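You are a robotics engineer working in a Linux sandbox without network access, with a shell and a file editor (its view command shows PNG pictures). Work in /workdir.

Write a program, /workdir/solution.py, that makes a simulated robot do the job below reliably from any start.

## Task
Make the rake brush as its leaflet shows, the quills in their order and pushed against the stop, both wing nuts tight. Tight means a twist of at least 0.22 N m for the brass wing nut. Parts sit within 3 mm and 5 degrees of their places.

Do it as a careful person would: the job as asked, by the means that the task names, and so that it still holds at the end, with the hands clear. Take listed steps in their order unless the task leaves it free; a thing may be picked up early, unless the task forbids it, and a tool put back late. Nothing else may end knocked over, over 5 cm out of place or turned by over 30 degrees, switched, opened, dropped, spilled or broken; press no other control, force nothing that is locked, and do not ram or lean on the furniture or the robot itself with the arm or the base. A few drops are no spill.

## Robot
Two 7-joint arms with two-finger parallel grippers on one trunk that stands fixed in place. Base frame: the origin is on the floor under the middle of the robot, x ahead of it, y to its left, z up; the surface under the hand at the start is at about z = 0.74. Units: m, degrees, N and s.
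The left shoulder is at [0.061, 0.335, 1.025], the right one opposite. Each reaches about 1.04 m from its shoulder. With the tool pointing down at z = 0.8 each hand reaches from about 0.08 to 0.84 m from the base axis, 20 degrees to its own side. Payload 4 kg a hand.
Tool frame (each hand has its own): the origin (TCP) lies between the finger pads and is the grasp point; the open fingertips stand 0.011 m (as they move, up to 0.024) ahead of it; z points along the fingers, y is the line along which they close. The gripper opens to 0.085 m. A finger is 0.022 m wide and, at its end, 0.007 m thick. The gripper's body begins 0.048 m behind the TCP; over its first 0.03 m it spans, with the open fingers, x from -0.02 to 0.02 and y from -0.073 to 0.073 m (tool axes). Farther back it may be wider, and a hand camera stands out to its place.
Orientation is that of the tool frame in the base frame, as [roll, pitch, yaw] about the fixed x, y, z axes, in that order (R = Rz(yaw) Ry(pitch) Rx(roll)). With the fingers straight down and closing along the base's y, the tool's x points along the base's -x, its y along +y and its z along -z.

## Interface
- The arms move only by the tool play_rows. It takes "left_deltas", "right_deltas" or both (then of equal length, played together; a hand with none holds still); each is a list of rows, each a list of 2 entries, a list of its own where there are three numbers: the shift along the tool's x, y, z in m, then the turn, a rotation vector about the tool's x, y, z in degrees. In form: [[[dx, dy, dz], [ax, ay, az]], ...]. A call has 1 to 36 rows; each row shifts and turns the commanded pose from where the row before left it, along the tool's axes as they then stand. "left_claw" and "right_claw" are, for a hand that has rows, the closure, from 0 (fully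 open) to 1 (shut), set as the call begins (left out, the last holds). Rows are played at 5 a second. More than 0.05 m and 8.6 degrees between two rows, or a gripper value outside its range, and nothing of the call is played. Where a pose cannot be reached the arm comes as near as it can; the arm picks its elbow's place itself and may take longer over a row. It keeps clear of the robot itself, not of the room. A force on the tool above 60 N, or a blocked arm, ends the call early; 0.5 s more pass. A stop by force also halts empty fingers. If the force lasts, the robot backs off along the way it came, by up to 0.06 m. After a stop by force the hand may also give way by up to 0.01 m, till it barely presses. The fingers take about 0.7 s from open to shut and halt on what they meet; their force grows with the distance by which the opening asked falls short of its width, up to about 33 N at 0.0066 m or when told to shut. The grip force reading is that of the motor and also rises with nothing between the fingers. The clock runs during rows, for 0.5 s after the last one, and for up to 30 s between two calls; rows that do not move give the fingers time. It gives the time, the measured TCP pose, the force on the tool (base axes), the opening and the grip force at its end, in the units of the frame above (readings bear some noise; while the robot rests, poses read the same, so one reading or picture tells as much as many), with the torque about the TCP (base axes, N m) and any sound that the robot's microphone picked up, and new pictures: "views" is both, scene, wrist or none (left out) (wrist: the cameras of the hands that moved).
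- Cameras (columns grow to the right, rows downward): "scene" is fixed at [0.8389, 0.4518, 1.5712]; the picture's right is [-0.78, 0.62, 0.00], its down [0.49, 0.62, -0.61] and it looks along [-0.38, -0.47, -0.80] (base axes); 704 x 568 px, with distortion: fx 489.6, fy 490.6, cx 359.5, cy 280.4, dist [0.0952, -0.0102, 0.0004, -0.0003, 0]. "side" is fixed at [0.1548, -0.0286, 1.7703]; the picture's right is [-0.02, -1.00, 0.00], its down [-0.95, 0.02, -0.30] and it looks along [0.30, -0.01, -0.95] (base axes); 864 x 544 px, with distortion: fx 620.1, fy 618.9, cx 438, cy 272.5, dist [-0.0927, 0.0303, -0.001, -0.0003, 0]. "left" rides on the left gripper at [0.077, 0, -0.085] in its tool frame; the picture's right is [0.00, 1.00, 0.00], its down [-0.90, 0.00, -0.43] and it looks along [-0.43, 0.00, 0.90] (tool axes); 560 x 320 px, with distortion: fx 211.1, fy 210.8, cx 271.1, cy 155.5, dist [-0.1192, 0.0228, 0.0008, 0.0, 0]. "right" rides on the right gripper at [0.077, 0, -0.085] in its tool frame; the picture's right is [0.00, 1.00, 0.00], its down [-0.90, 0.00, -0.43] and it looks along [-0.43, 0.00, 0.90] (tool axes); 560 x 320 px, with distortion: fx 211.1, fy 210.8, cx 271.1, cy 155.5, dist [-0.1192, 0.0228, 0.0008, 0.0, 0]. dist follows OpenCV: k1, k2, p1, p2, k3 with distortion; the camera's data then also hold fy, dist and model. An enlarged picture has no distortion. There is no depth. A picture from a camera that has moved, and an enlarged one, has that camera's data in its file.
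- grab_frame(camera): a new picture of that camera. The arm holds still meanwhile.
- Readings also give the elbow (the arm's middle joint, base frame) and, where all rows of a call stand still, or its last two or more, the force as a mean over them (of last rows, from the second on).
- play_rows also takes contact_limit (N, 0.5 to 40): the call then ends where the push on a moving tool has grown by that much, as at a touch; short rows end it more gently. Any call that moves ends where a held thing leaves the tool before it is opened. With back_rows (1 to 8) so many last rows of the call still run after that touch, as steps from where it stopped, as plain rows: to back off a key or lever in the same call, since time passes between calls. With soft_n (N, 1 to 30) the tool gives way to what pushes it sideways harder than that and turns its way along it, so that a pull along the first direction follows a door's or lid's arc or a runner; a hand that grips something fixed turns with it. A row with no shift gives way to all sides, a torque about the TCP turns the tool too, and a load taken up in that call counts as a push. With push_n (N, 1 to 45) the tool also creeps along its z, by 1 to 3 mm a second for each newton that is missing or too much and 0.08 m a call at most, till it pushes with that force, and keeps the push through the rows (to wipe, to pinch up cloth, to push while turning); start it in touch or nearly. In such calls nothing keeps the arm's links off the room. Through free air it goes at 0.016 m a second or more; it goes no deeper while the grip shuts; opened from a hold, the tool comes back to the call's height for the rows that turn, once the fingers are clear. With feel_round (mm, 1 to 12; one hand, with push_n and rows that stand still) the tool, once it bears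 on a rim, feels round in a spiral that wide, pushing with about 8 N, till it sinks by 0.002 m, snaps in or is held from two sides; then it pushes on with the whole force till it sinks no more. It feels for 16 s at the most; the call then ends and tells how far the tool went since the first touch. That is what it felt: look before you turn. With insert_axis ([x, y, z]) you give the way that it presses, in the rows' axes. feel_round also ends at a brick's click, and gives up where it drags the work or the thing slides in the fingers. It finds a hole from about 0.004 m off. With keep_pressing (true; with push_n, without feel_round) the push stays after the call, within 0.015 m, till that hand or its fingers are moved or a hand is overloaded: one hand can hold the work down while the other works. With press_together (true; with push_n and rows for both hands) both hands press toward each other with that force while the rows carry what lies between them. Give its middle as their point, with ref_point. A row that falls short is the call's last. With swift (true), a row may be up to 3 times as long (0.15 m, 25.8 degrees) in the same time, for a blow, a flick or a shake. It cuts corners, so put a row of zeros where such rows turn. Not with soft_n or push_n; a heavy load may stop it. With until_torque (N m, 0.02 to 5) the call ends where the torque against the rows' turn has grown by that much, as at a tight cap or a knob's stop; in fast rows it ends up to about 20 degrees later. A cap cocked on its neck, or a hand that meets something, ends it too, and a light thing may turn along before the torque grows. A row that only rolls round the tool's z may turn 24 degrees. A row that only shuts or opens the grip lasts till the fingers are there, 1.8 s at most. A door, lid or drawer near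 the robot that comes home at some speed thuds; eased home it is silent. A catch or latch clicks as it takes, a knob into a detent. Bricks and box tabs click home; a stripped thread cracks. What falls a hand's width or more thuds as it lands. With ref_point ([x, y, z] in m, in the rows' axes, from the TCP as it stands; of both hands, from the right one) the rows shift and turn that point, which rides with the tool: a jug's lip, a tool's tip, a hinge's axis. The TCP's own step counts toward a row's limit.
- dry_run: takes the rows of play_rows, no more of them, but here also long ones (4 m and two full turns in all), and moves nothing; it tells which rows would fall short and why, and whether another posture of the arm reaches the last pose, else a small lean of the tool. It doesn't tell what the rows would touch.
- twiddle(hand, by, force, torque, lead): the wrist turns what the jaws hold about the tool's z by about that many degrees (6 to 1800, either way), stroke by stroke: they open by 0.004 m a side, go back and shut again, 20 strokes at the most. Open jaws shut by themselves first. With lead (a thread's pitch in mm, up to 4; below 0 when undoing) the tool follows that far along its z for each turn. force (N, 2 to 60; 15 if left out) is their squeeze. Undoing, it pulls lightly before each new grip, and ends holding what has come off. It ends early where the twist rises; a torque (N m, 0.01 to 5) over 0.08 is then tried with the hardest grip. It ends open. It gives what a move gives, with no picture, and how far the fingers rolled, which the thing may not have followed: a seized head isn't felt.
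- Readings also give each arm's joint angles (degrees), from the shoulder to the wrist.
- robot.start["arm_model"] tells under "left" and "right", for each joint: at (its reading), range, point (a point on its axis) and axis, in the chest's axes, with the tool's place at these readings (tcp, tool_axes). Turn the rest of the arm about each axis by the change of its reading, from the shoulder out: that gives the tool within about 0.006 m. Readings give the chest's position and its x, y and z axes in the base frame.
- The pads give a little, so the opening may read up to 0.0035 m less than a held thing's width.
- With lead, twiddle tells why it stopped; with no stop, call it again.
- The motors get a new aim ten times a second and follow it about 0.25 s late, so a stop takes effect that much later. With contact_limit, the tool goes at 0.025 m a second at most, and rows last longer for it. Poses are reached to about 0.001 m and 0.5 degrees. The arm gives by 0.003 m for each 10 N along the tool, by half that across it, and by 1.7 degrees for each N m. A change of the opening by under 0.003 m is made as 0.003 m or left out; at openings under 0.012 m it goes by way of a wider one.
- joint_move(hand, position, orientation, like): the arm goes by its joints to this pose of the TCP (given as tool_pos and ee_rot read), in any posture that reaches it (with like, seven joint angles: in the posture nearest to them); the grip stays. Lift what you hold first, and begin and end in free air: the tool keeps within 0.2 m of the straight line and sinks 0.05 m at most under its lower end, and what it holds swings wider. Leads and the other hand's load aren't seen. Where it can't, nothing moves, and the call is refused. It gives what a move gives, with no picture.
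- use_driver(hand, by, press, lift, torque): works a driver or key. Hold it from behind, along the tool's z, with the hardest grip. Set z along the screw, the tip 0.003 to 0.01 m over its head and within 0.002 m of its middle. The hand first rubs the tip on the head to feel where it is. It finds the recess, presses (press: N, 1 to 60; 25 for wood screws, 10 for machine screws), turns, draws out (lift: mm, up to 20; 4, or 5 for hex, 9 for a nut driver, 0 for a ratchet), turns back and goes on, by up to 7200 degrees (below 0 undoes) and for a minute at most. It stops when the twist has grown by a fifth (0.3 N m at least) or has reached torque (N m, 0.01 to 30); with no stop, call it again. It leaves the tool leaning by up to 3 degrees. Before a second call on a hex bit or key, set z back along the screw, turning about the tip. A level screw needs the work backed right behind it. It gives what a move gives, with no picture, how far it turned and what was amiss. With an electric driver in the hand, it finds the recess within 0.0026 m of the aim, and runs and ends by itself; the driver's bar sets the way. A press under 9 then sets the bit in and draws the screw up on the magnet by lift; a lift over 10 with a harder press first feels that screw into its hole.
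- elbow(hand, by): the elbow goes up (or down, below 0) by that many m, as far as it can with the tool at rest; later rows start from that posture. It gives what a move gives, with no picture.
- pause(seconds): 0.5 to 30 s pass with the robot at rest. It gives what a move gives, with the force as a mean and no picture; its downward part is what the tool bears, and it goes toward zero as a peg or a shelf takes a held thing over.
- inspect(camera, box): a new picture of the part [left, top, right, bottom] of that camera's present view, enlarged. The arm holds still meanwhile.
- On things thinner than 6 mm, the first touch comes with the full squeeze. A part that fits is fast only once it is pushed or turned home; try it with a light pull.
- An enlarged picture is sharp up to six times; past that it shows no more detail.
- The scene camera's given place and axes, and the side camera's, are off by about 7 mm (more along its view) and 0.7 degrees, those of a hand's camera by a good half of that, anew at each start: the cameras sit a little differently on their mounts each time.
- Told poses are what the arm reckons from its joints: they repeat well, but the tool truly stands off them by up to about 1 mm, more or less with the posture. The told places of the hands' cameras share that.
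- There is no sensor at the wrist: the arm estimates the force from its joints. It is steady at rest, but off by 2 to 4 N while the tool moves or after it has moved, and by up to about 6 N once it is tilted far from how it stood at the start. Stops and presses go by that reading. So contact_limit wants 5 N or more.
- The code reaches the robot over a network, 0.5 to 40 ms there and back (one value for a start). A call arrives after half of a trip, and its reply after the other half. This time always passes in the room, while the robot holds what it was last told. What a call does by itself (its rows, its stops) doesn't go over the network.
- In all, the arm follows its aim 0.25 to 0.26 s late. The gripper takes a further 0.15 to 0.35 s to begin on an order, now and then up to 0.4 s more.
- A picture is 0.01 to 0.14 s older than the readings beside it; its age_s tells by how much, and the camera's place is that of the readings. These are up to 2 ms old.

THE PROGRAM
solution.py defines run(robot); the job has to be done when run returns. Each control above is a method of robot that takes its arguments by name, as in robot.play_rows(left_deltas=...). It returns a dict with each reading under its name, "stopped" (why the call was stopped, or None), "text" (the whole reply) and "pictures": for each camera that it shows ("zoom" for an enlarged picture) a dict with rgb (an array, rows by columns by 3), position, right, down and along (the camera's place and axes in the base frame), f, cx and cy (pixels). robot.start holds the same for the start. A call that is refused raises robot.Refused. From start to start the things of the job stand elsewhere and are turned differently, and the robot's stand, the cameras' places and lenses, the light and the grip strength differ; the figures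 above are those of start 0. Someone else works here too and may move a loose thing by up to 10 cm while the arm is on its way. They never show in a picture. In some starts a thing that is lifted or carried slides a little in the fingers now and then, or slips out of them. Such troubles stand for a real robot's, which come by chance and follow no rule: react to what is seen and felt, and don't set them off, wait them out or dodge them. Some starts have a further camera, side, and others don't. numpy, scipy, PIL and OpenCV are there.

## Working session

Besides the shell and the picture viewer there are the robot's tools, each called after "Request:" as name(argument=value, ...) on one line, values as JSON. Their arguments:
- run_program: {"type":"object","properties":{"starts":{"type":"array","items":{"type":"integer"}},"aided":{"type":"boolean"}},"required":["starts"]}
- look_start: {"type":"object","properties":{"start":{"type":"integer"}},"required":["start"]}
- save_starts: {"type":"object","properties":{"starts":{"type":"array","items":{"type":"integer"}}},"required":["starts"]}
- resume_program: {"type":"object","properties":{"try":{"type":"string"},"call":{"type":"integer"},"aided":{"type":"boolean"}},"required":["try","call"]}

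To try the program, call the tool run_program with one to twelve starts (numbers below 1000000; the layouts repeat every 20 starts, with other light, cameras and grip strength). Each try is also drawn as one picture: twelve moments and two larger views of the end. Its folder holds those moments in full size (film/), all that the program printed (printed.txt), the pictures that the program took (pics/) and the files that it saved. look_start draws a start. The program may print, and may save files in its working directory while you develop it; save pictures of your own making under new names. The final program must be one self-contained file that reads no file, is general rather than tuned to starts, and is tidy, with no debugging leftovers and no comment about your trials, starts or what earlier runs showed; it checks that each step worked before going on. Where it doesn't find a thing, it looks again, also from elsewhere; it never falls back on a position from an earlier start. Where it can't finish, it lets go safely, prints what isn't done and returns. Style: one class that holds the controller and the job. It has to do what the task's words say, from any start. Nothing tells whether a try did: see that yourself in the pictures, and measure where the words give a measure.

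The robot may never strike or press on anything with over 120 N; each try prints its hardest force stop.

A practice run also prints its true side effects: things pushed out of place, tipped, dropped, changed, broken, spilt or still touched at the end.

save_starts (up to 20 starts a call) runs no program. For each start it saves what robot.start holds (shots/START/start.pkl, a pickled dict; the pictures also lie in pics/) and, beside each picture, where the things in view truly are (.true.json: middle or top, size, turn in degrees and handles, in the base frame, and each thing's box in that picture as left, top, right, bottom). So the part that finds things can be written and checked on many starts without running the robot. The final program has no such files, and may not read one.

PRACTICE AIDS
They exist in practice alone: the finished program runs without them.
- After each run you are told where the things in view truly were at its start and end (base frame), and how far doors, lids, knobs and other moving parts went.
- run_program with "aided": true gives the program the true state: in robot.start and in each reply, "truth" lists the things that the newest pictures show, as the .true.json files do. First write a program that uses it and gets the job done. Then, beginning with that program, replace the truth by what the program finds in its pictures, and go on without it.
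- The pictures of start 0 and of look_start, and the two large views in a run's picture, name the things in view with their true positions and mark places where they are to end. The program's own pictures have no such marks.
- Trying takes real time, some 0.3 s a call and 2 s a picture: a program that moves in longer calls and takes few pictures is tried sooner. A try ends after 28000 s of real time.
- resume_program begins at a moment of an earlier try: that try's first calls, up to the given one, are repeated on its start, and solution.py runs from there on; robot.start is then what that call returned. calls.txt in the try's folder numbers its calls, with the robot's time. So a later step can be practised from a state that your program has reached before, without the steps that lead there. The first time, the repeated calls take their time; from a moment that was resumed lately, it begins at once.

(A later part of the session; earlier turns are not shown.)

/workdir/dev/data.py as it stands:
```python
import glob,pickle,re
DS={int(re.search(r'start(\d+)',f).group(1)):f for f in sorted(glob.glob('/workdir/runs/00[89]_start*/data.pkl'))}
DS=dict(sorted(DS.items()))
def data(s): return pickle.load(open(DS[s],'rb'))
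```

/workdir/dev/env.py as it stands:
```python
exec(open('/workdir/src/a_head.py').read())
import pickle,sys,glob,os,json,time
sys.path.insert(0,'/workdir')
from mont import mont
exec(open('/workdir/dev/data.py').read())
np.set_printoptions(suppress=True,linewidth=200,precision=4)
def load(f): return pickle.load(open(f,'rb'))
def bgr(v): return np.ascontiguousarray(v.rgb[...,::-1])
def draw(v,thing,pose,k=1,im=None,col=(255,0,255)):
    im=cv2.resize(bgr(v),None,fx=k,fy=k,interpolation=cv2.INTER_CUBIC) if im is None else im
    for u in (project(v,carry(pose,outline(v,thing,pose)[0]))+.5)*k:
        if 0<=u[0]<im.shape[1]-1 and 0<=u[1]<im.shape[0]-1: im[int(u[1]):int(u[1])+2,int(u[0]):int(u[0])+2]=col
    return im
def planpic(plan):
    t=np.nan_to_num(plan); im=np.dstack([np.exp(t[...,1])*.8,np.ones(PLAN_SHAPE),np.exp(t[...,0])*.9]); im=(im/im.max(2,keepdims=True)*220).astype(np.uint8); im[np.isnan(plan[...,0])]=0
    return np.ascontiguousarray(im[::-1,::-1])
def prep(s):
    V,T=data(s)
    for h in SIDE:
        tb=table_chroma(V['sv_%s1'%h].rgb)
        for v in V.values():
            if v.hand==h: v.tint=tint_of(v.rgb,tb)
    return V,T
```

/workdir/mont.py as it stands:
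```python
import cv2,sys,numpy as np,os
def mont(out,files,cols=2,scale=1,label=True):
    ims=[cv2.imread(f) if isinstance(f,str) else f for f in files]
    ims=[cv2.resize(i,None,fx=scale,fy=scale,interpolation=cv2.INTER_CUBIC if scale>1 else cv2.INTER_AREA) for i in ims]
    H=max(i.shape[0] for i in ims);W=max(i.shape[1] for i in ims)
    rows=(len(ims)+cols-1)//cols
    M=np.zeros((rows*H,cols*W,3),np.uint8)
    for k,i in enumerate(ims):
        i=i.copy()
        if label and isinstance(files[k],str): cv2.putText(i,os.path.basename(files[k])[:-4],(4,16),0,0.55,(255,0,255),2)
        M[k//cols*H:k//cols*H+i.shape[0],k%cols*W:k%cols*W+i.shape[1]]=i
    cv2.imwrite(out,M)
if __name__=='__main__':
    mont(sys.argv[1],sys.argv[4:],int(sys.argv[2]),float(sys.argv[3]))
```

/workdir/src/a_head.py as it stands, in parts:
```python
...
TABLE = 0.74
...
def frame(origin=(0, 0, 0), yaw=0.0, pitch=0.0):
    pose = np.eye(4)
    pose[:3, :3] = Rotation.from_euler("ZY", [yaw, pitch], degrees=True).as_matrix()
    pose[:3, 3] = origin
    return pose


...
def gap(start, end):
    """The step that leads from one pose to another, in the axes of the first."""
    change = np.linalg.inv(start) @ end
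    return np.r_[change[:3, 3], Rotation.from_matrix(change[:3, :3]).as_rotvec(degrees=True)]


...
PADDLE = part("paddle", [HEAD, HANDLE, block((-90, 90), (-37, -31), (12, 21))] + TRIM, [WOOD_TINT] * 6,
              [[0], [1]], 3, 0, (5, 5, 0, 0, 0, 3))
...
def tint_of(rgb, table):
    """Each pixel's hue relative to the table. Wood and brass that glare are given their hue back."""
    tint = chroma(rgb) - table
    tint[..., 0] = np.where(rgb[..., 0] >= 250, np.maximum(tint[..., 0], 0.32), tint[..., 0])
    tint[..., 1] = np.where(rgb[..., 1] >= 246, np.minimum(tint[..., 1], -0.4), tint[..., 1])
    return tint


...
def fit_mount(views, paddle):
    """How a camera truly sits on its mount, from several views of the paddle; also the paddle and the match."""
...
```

Request:
run_program(starts=[0], aided=true)

```text
start 0: the program ran to its end; ended at 290 s after 155 calls; force stops 0; side effects: none; picture: runs/010_start0/film.png
truly, at the start (base frame, m): rake brush paddle middle [0.496, -0.022, 0.764], turned -100.0 degrees; pine needle quill middle [0.471, -0.282, 0.752], turned -2.0 degrees; flax quill middle [0.622, -0.287, 0.752], turned -2.0 degrees; iris leaf quill middle [0.395, -0.28, 0.752], turned -2.0 degrees; coconut fibre quill middle [0.584, -0.286, 0.752], turned -2.0 degrees; iris leaf quill middle [0.508, -0.284, 0.752], turned -2.0 degrees; flax quill middle [0.434, -0.281, 0.752], turned 178.0 degrees; pine needle quill middle [0.548, -0.285, 0.752], turned 178.0 degrees; cork strip middle [0.481, 0.167, 0.755], turned 5.0 degrees; red clamp bar middle [0.612, 0.309, 0.746], turned -177.0 degrees; brass wing nut middle [0.345, 0.052, 0.747], turned 160.0 degrees; brass wing nut middle [0.34, -0.024, 0.747], turned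 81.0 degrees; quill rest middle [0.51, -0.257, 0.745], turned -92.0 degrees; bar rest middle [0.479, 0.194, 0.746], turned -85.0 degrees; purple paint pan middle [0.557, -0.498, 0.748], turned -90.0 degrees; black paint pan middle [0.619, -0.498, 0.748], turned -90.0 degrees
truly, at the end (base frame, m): rake brush paddle middle [0.497, -0.023, 0.764], turned -100.0 degrees; pine needle quill middle [0.58, -0.116, 0.756], turned -100.0 degrees; flax quill middle [0.603, 0.012, 0.756], turned -100.0 degrees; iris leaf quill middle [0.589, -0.065, 0.756], turned -100.0 degrees; coconut fibre quill middle [0.594, -0.04, 0.756], turned -100.0 degrees; iris leaf quill middle [0.598, -0.013, 0.756], turned -99.0 degrees; flax quill middle [0.584, -0.091, 0.756], turned 80.0 degrees; pine needle quill middle [0.606, 0.037, 0.756], turned -100.0 degrees; cork strip middle [0.56, -0.034, 0.765], turned -100.0 degrees; red clamp bar middle [0.56, -0.034, 0.774], turned 80.0 degrees; brass wing nut middle [0.345, 0.052, 0.747], turned 160.0 degrees; brass wing nut middle [0.34, -0.024, 0.747], turned 81.0 degrees; purple paint pan middle [0.557, -0.498, 0.748], turned -90.0 degrees; brown paint pan middle [0.557, -0.558, 0.748], turned -90.0 degrees; red paint pan middle [0.557, -0.618, 0.748], turned -90.0 degrees; black paint pan middle [0.619, -0.498, 0.748], turned -90.0 degrees
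quill 0 [-0.4 -0.6  0.   0.   0.   0.4]
quill 1 [1.3 0.1 0.  0.  0.  0.4]
quill 2 [ 0.1 -0.2  0.   0.   0.   0.9]
quill 3 [0.8 0.1 0.  0.  0.  0.5]
quill 4 [0.8 0.3 0.  0.  0.  0.4]
quill 5 [ 0.   1.6  0.   0.   0.  -0.1]
quill 6 [0.4 2.3 0.  0.  0.  0.4]
cork strip 0.7188940092165899 [-2.   0.3  2.   0.   0.9 -0.2]
red clamp bar 1.0 [ 0.1 -0.1 -4.1 -0.  -0.7  0. ]
```

```bash
cd /workdir && cat runs/010_start0/log.txt | cut -c1-190
```

```text
[0] == get_bearings
[18] mount right -0.8 -1.1 3.7 -0.1 -0.5 -1.0 share 0.89 paddle 560.1 -32.8 -99.9
[28] mount left -0.4 -3.8 4.3 0.3 0.4 -0.3 share 0.87 paddle 557.7 -33.2 -100.0
[28] == make_room
[28] == lay_quill 0
[32] fit001 pine quill views [32] share 0.91 d 2.4 -2.8 -3.9 0.0 0.7 0.4 at 549.2 -220.3 8.1 yaw -91.6 lean -0.7
[34] fit002 pine quill views [32, 34] share 0.80 d -1.8 0.7 1.1 -0.0 -1.7 0.3 at 549.9 -218.5 9.2 yaw -91.3 lean 1.0
[35] move right miss 0.2 0.3 0.6 -0.0 -0.1 -0.2 F -1.4 -0.5 0.8 j 12 45 5 96 -6 39 -95
[36] opening right 0.0 -> 11.5
[38] fit003 pine quill views [38] share 0.70 d 0.9 -0.7 0.0 -0.0 -0.0 0.2 at 541.8 48.1 39.8 yaw -9.9 lean 0.0
[38] fit004 paddle views [38] share 0.68 d 0.8 3.2 0.0 0.0 0.0 0.3 at 560.7 -34.5 0.0 yaw -99.7 lean 0.0
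[39] move right miss 0.3 0.4 -0.2 0.0 0.0 0.3 F -0.3 -1.5 -0.5 j 30 60 -14 59 13 62 -53
[40] opening right 16.0 -> 16.4
[43] fit005 paddle views [43] share 0.85 d -3.3 0.4 0.0 0.0 0.0 -0.1 at 561.6 -31.4 0.0 yaw -99.7 lean 0.0
[43] fit006 pine quill views [43] share 0.93 d -0.4 -0.6 0.0 0.0 0.0 0.4 at 543.7 50.2 18.0 yaw -9.4 lean 0.0
[43] == lay_quill 1
[45] fit007 flax quill views [45] share 0.95 d 1.4 -1.9 -3.8 -0.0 0.7 0.5 at 624.0 -221.3 8.2 yaw -91.5 lean -0.7
[47] fit008 flax quill views [45, 47] share 0.79 d -1.9 0.1 -0.4 0.0 -2.0 0.3 at 624.2 -219.5 7.9 yaw -91.2 lean 1.3
[48] move right miss 0.5 -0.1 -1.1 -0.3 -0.0 0.0 F -0.8 -1.1 1.3 j 10 52 5 79 -6 50 -94
[49] opening right 0.0 -> 11.5
[51] fit009 flax quill views [51] share 0.70 d 1.0 0.0 0.0 0.0 0.0 0.4 at 540.1 24.9 39.0 yaw -9.3 lean 0.0
[51] fit010 paddle views [51] share 0.62 d 1.4 0.2 0.0 0.0 0.0 0.3 at 561.5 -32.8 0.0 yaw -99.5 lean 0.0
[52] move right miss 0.2 0.3 -0.0 0.0 0.1 -0.0 F 0.2 -0.6 0.5 j 28 58 -14 64 13 59 -52
[53] opening right 16.0 -> 16.4
[56] fit011 paddle views [56] share 0.85 d -1.2 -0.2 0.0 0.0 0.0 -0.2 at 561.5 -31.5 0.0 yaw -99.7 lean 0.0
[56] fit012 flax quill views [56] share 0.92 d 1.3 0.1 0.0 0.0 0.0 0.4 at 541.0 24.8 18.0 yaw -9.3 lean 0.0
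[56] == lay_quill 2
[58] fit013 iris quill views [58] share 0.92 d -1.3 -1.0 -2.6 -0.0 0.6 0.6 at 511.1 -218.7 9.4 yaw -91.4 lean -0.6
[60] fit014 iris quill views [58, 60] share 0.84 d -1.0 -0.0 -0.7 -0.0 -1.8 0.4 at 511.0 -217.6 8.7 yaw -91.1 lean 1.3
[61] move right miss -0.1 -0.1 0.0 -0.0 0.3 0.1 F -0.7 -0.3 1.6 j 12 42 4 104 -4 34 -97
[62] opening right 0.0 -> 12.0
[64] fit015 iris quill views [64] share 0.57 d 0.6 -0.2 0.0 -0.0 -0.0 -0.0 at 535.2 -0.9 40.8 yaw -9.9 lean -0.2
[64] fit016 paddle views [64] share 0.60 d 2.4 -0.2 0.0 0.0 0.0 0.2 at 560.9 -33.9 0.0 yaw -99.5 lean 0.0
[65] move right miss 0.0 0.4 -0.7 0.4 -0.2 -0.1 F -0.1 -0.6 0.2 j 25 56 -15 70 15 56 -52
[66] opening right 16.0 -> 16.4
[69] fit017 paddle views [69] share 0.85 d -2.5 0.6 0.0 0.0 0.0 -0.2 at 561.9 -31.6 0.0 yaw -99.7 lean 0.0
[69] fit018 iris quill views [69] share 0.89 d 0.1 -0.2 0.0 0.0 0.0 0.9 at 535.9 -0.9 18.0 yaw -8.8 lean 0.0
[69] == lay_quill 3
[71] fit019 coconut quill views [71] share 0.94 d 2.5 -3.2 -4.0 0.0 1.0 0.6 at 586.7 -220.4 8.0 yaw -91.4 lean -1.0
[73] fit020 coconut quill views [71, 73] share 0.84 d -1.9 0.2 0.2 0.0 -2.0 0.5 at 586.9 -218.5 8.2 yaw -90.9 lean 1.0
[74] move right miss -0.3 -0.1 -0.7 -0.1 -0.0 0.1 F -0.8 -0.3 1.1 j 10 48 3 88 -4 44 -96
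[75] opening right 0.0 -> 12.0
[77] fit021 coconut quill views [77] share 0.70 d 1.1 -0.7 0.0 0.0 -0.0 0.1 at 532.3 -27.0 39.1 yaw -9.7 lean 0.3
[77] fit022 paddle views [77] share 0.63 d 2.9 -0.5 0.0 0.0 0.0 0.1 at 561.0 -34.3 0.0 yaw -99.6 lean 0.0
[78] move right miss 0.1 0.0 -0.5 0.1 0.3 0.1 F -0.5 0.2 0.3 j 23 54 -15 75 15 53 -51
[79] opening right 16.0 -> 16.4
[82] fit023 paddle views [82] share 0.84 d -2.7 0.2 0.0 0.0 0.0 -0.1 at 561.6 -31.7 0.0 yaw -99.7 lean 0.0
[82] fit024 coconut quill views [82] share 0.96 d 0.8 0.1 0.0 0.0 0.0 0.5 at 531.9 -26.5 18.0 yaw -9.2 lean 0.0
[82] == lay_quill 4
[84] fit025 iris quill views [84] share 0.95 d 1.6 -2.5 -2.7 -0.0 0.6 0.6 at 397.4 -215.5 9.3 yaw -91.4 lean -0.6
[86] fit026 iris quill views [84, 86] share 0.84 d -0.8 -0.2 -1.0 0.0 -1.7 0.4 at 397.3 -214.7 8.3 yaw -91.0 lean 1.1
[87] move right miss -0.2 0.1 -0.5 0.1 -0.1 -0.0 F -1.2 0.3 0.8 j 15 34 3 126 -5 20 -99
[88] opening right 0.0 -> 11.5
[90] fit027 iris quill views [90] share 0.67 d 0.8 -0.4 0.0 -0.0 0.0 -0.0 at 527.6 -52.8 40.1 yaw -9.8 lean -0.1
[90] fit028 paddle views [90] share 0.65 d 2.8 -0.2 0.0 0.0 0.0 0.1 at 560.9 -34.4 0.0 yaw -99.7 lean 0.0
[91] move right miss 0.6 -0.0 0.7 -0.2 -0.1 0.2 F -1.1 -0.8 1.1 j 20 52 -15 78 15 52 -49
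[92] opening right 16.0 -> 16.4
[95] fit029 paddle views [95] share 0.83 d -3.0 0.2 0.0 0.0 0.0 -0.1 at 561.6 -31.5 0.0 yaw -99.7 lean 0.0
[95] fit030 iris quill views [95] share 0.86 d 0.8 0.3 0.0 0.0 0.0 0.4 at 527.5 -51.7 18.0 yaw -9.3 lean 0.0
[95] == lay_quill 5
[97] fit031 flax quill views [97] share 0.95 d 0.9 -2.7 -3.6 0.0 0.9 0.8 at 435.2 -216.8 8.4 yaw -91.2 lean -0.9
[99] fit032 flax quill views [97, 99] share 0.85 d -0.9 0.4 0.3 0.0 -1.9 0.3 at 435.6 -215.9 8.7 yaw -90.9 lean 1.0
[100] move right miss -0.0 -0.1 0.1 0.2 -0.1 0.3 F -0.9 0.6 2.2 j 14 36 4 119 -5 25 -98
[101] opening right 0.0 -> 11.5
[103] fit033 flax quill views [103] share 0.64 d 1.3 -0.6 0.0 0.0 0.0 0.2 at 522.6 -77.5 39.8 yaw -9.5 lean -0.0
[103] fit034 paddle views [103] share 0.62 d -1.5 0.5 0.0 0.0 0.0 -0.4 at 562.3 -30.1 0.0 yaw -100.2 lean 0.0
[104] move right miss 0.2 -0.2 0.3 -0.1 -0.0 -0.0 F -0.2 0.2 0.5 j 18 51 -16 82 17 50 -49
[105] opening right 16.0 -> 16.4
[108] fit035 paddle views [108] share 0.82 d 1.4 -0.4 0.0 0.0 0.0 0.4 at 561.6 -31.4 0.0 yaw -99.7 lean 0.0
[108] fit036 flax quill views [108] share 0.90 d 0.0 1.6 0.0 0.0 0.0 -0.1 at 522.6 -75.8 18.0 yaw -9.9 lean 0.0
[108] == lay_quill 6
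[110] fit037 pine quill views [110] share 0.96 d 1.6 -2.2 -3.5 0.0 0.8 0.8 at 473.8 -217.5 8.5 yaw -91.2 lean -0.8
[112] fit038 pine quill views [110, 112] share 0.88 d -1.0 0.4 0.1 0.0 -1.8 0.2 at 474.2 -216.5 8.6 yaw -90.9 lean 1.0
[113] move right miss 0.4 -0.2 -0.2 -0.1 -0.2 -0.0 F -0.9 0.2 1.1 j 12 39 4 111 -5 30 -96
[114] opening right 0.0 -> 12.0
[116] fit039 pine quill views [116] share 0.71 d 0.7 0.0 0.0 0.0 -0.0 -0.1 at 518.4 -102.9 38.9 yaw -9.9 lean 0.1
[116] fit040 paddle views [116] share 0.78 d -1.0 0.1 0.0 0.0 0.0 -0.4 at 561.9 -30.5 0.0 yaw -100.1 lean 0.0
[117] move right miss 0.1 0.0 0.4 0.1 0.1 -0.1 F -0.5 -1.1 -0.3 j 15 50 -16 85 17 48 -47
[118] opening right 16.0 -> 16.4
[121] fit041 paddle views [121] share 0.81 d 3.5 -0.1 0.0 0.0 0.0 0.5 at 561.2 -33.9 0.0 yaw -99.7 lean 0.0
[121] fit042 pine quill views [121] share 0.91 d 0.4 2.3 0.0 0.0 0.0 0.4 at 518.3 -103.4 18.0 yaw -9.2 lean 0.0
[121] == lay_strip cork strip 24
[125] fit043 cork strip views [125] share 0.94 d -2.0 -0.6 -3.3 0.0 0.1 1.6 at 480.0 167.2 8.7 yaw 5.6 lean -0.1
[127] fit044 cork strip views [125, 127] share 0.91 d -0.7 -0.3 1.2 0.0 -0.3 -0.0 at 479.3 166.9 9.9 yaw 5.5 lean 0.3
[128] move left miss -0.1 0.0 -0.3 0.1 0.2 -0.1 F -0.6 2.4 1.1 j 33 43 20 103 -22 38 -7
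[129] opening left 0.0 -> 22.1
[131] fit045 cork strip views [131] share 0.81 d 0.8 -1.0 0.4 -0.0 -0.2 -0.1 at 560.1 -34.3 58.6 yaw -99.4 lean 0.1
[131] fit046 paddle views [131] share 0.95 d -0.8 -2.3 0.0 0.0 0.0 -0.1 at 559.1 -32.8 0.0 yaw -99.8 lean 0.0
[132] move left miss -0.4 -0.2 0.4 -0.2 0.1 0.1 F 0.0 0.5 1.5 j 36 55 -4 61 4 64 60
[133] fit047 cork strip views [133] share 0.77 d -0.3 0.1 0.4 -0.0 -0.1 0.0 at 559.4 -32.2 51.0 yaw -99.9 lean 0.2
[133] fit048 paddle views [133] share 0.96 d -0.0 0.4 0.0 0.0 0.0 -0.0 at 559.5 -32.8 0.0 yaw -99.8 lean 0.0
[134] move left miss 0.4 0.0 0.2 0.1 -0.2 0.1 F -0.4 2.9 0.8 j 36 57 -4 62 4 61 60
[135] opening left 30.0 -> 30.0
[138] fit049 paddle views [138] share 0.78 d 0.8 -0.6 0.0 0.0 0.0 -0.0 at 558.7 -33.5 0.0 yaw -99.8 lean 0.0
[138] fit050 cork strip views [138] share 0.72 d -2.0 0.3 2.0 0.0 0.9 -0.2 at 559.4 -31.6 26.0 yaw -100.0 lean -0.9
[138] == lay_strip red clamp bar 30
[140] fit051 red clamp bar views [140] share 1.00 d 2.9 1.7 -6.2 -0.0 -0.1 -1.0 at 610.8 309.9 -2.2 yaw 3.0 lean 0.1
[142] fit052 red clamp bar views [140, 142] share 1.00 d -0.8 -0.2 1.0 0.0 -0.3 -0.0 at 610.0 309.7 -1.2 yaw 2.9 lean 0.5
[143] move left miss -0.2 0.2 0.2 0.1 -0.2 -0.1 F -1.1 1.2 0.6 j 13 53 20 80 -21 51 10
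[144] opening left 0.0 -> 22.1
[146] fit053 red clamp bar views [146] share 1.00 d 0.7 -1.1 -0.1 0.0 0.3 0.2 at 556.7 -33.5 57.7 yaw -99.5 lean -0.4
[146] fit054 paddle views [146] share 0.96 d -0.9 0.7 0.0 0.0 0.0 -0.2 at 559.6 -32.7 0.0 yaw -100.0 lean 0.0
[147] move left miss -0.5 0.4 -0.6 -0.1 0.1 0.1 F 0.0 0.2 1.3 j 36 55 -2 61 2 64 62
[148] fit055 red clamp bar views [148] share 0.96 d 0.1 -0.2 0.3 0.0 0.1 0.1 at 559.0 -32.2 51.9 yaw -100.0 lean 0.0
[148] fit056 paddle views [148] share 0.94 d 0.2 0.0 0.0 0.0 0.0 0.1 at 559.6 -32.9 0.0 yaw -99.9 lean 0.0
[149] move left miss -0.2 -0.0 0.4 -0.1 0.0 0.1 F -2.0 1.2 1.2 j 36 56 -2 62 2 62 62
[150] opening left 30.0 -> 30.0
[153] fit057 paddle views [153] share 0.78 d 0.8 -0.5 0.0 0.0 0.0 -0.1 at 558.9 -33.7 0.0 yaw -99.9 lean 0.0
[153] fit058 red clamp bar views [153] share 1.00 d 0.1 -0.1 -4.1 -0.0 -0.7 0.0 at 558.8 -33.7 25.9 yaw -99.9 lean 0.7
```

View /workdir/runs/010_start0/film.png

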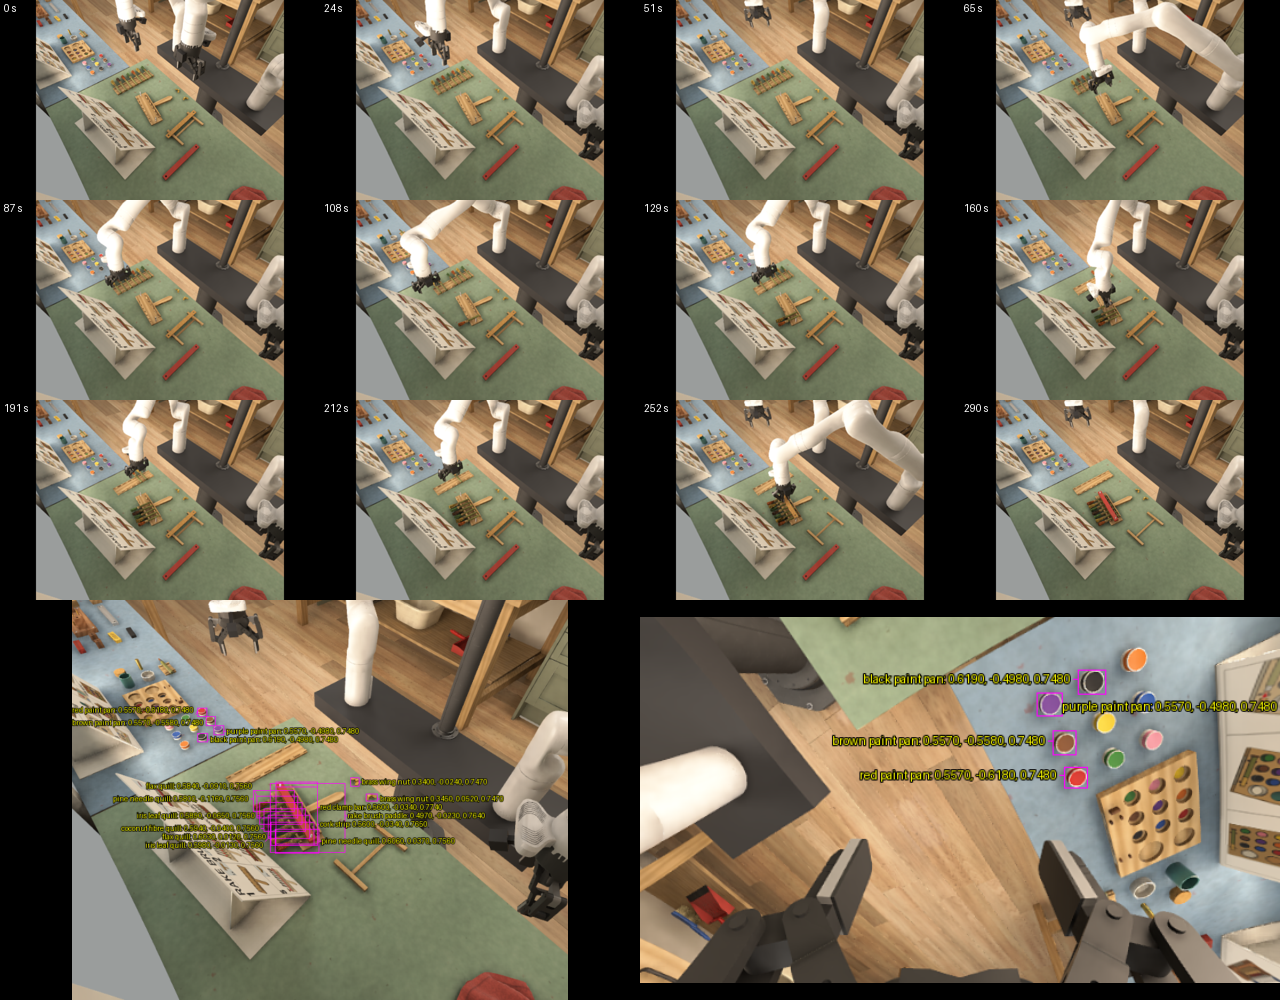

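```bash
cd /workdir/runs/010_start0 && python ../../mont.py /workdir/v/a.png 2 1.5 fit004.jpg fit022.jpg fit041.jpg fit048.jpg fit049.jpg fit050.jpg
```

```text
(no output)
```

View /workdir/v/a.png

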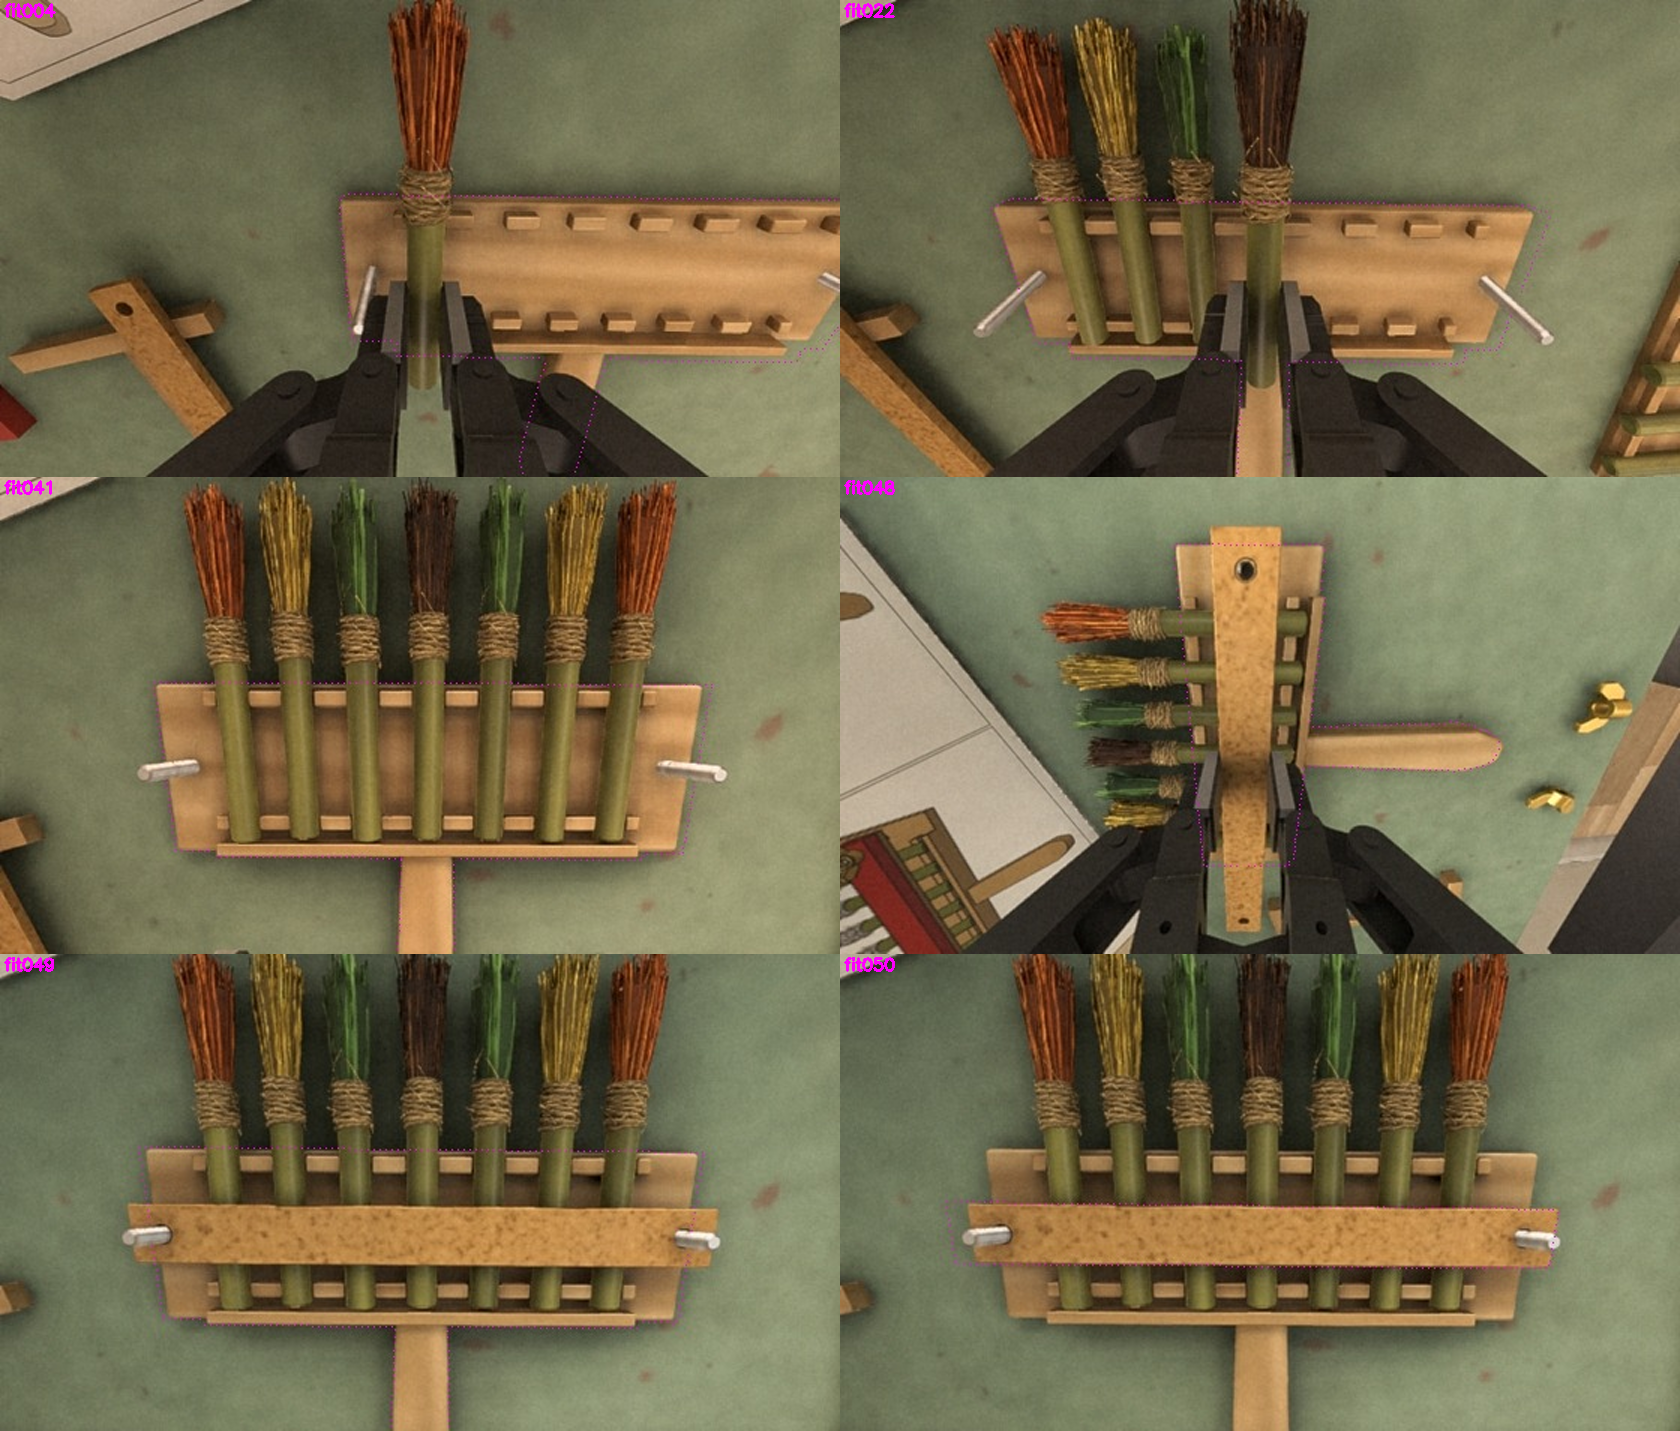

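```bash
cd /workdir && cat >> dev/env.py <<'EOF'
def rview(run,n):
    d=load(f'/workdir/runs/{run}/view{n}.pkl'); v=SimpleNamespace(**d); v.tint=tint_of(v.rgb,v.hue); return v
def rviews(run): return {n:rview(run,n) for n in sorted(int(re.search(r'view(\d+)',f).group(1)) for f in glob.glob(f'/workdir/runs/{run}/view*.pkl'))}
EOF
cat > dev/t10.py <<'EOF'
exec(open('/workdir/dev/env.py').read())
V=rviews('010_start0'); print(list(V))
for t in V[18].truth: print({k:t[k] for k in t if k!='box'})
o=[]
for ns in ([12,14,16,18],[22,24,26,28]):
    vs=[V[n] for n in ns]; e,p,sh=fit_mount(vs,frame((.56,-.033,TABLE),-100)); print(gap(np.eye(4),e),sh)
    o+= [draw(v,PADDLE,p,1.5) for v in vs]
mont('/workdir/v/a.png',o[:6],2)
EOF
python dev/t10.py
```

```text
[3, 5, 8, 10, 12, 14, 16, 18, 22, 24, 26, 28, 32, 34, 38, 43, 45, 47, 51, 56, 58, 60, 64, 69, 71, 73, 77, 82, 84, 86, 90, 95, 97, 99, 103, 108, 110, 112, 116, 121, 125, 127, 131, 133, 138, 140, 142, 146, 148, 153]
{'name': 'rake brush paddle', 'centre': [0.496, -0.022, 0.764], 'size': [0.224, 0.195, 0.048], 'yaw': -100.0, 'tilt': 0, 'foot_top_z': [0.74, 0.788]}
{'name': 'pine needle quill', 'centre': [0.471, -0.282, 0.752], 'size': [0.02, 0.02, 0.127], 'yaw': -2.0, 'tilt': 90, 'foot_top_z': [0.741, 0.763]}
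{'name': 'flax quill', 'centre': [0.622, -0.287, 0.752], 'size': [0.02, 0.02, 0.127], 'yaw': -2.0, 'tilt': 90, 'foot_top_z': [0.741, 0.763]}
{'name': 'iris leaf quill', 'centre': [0.395, -0.28, 0.752], 'size': [0.02, 0.02, 0.127], 'yaw': -2.0, 'tilt': 90, 'foot_top_z': [0.741, 0.763]}
{'name': 'coconut fibre quill', 'centre': [0.584, -0.286, 0.752], 'size': [0.02, 0.02, 0.127], 'yaw': -2.0, 'tilt': 90, 'foot_top_z': [0.741, 0.763]}
{'name': 'iris leaf quill', 'centre': [0.508, -0.284, 0.752], 'size': [0.02, 0.02, 0.127], 'yaw': -2.0, 'tilt': 90, 'foot_top_z': [0.741, 0.763]}
{'name': 'flax quill', 'centre': [0.434, -0.281, 0.752], 'size': [0.02, 0.02, 0.127], 'yaw': 178.0, 'tilt': 90, 'foot_top_z': [0.741, 0.763]}
{'name': 'pine needle quill', 'centre': [0.548, -0.285, 0.752], 'size': [0.02, 0.02, 0.127], 'yaw': 178.0, 'tilt': 90, 'foot_top_z': [0.741, 0.763]}
{'name': 'cork strip', 'centre': [0.481, 0.167, 0.755], 'size': [0.224, 0.022, 0.006], 'yaw': 5.0, 'tilt': 0, 'foot_top_z': [0.752, 0.758]}
{'name': 'red clamp bar', 'centre': [0.612, 0.309, 0.746], 'size': [0.224, 0.022, 0.012], 'yaw': -177.0, 'tilt': 0, 'foot_top_z': [0.74, 0.752]}
{'name': 'brass wing nut', 'centre': [0.345, 0.052, 0.747], 'size': [0.034, 0.014, 0.018], 'yaw': 160.0, 'tilt': 90, 'foot_top_z': [0.74, 0.754]}
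{'name': 'brass wing nut', 'centre': [0.34, -0.024, 0.747], 'size': [0.034, 0.014, 0.018], 'yaw': 81.0, 'tilt': 90, 'foot_top_z': [0.74, 0.754]}
{'name': 'bar rest', 'centre': [0.479, 0.194, 0.746], 'size': [0.11, 0.172, 0.012], 'yaw': -85.0, 'tilt': 0, 'foot_top_z': [0.74, 0.752]}
{'name': 'rake brush leaflet', 'centre': [0.795, -0.012, 0.873], 'size': [0.42, 0.193, 0.265], 'yaw': -81.0, 'tilt': 0, 'foot_top_z': [0.74, 1.005]}
{'name': 'quill rest', 'centre': [0.51, -0.257, 0.745], 'size': [0.066, 0.27, 0.011], 'yaw': -92.0, 'tilt': 0, 'foot_top_z': [0.74, 0.751]}
{'name': 'red t-shirt', 'centre': [0.539, 0.671, 0.756], 'corners': [[0.461, 0.557, 0.742], [0.643, 0.555, 0.752], [0.574, 0.8, 0.753], [0.488, 0.769, 0.742]], 'top_z': 0.8, 'own_corners': [[0.467, 0.622, 0.742], [0.643, 0.555, 0.752], [0.623, 0.658, 0.749], [0.561, 0.781, 0.741]], 'lies_open': 0.36, 'neck': [0.624, 0.629, 0.746]}
[-0.0008 -0.0011  0.0037 -0.0914 -0.4591 -0.9742] 0.885593220338983
[-0.0004 -0.0038  0.0043  0.2971  0.387  -0.2893] 0.8702928870292888
```

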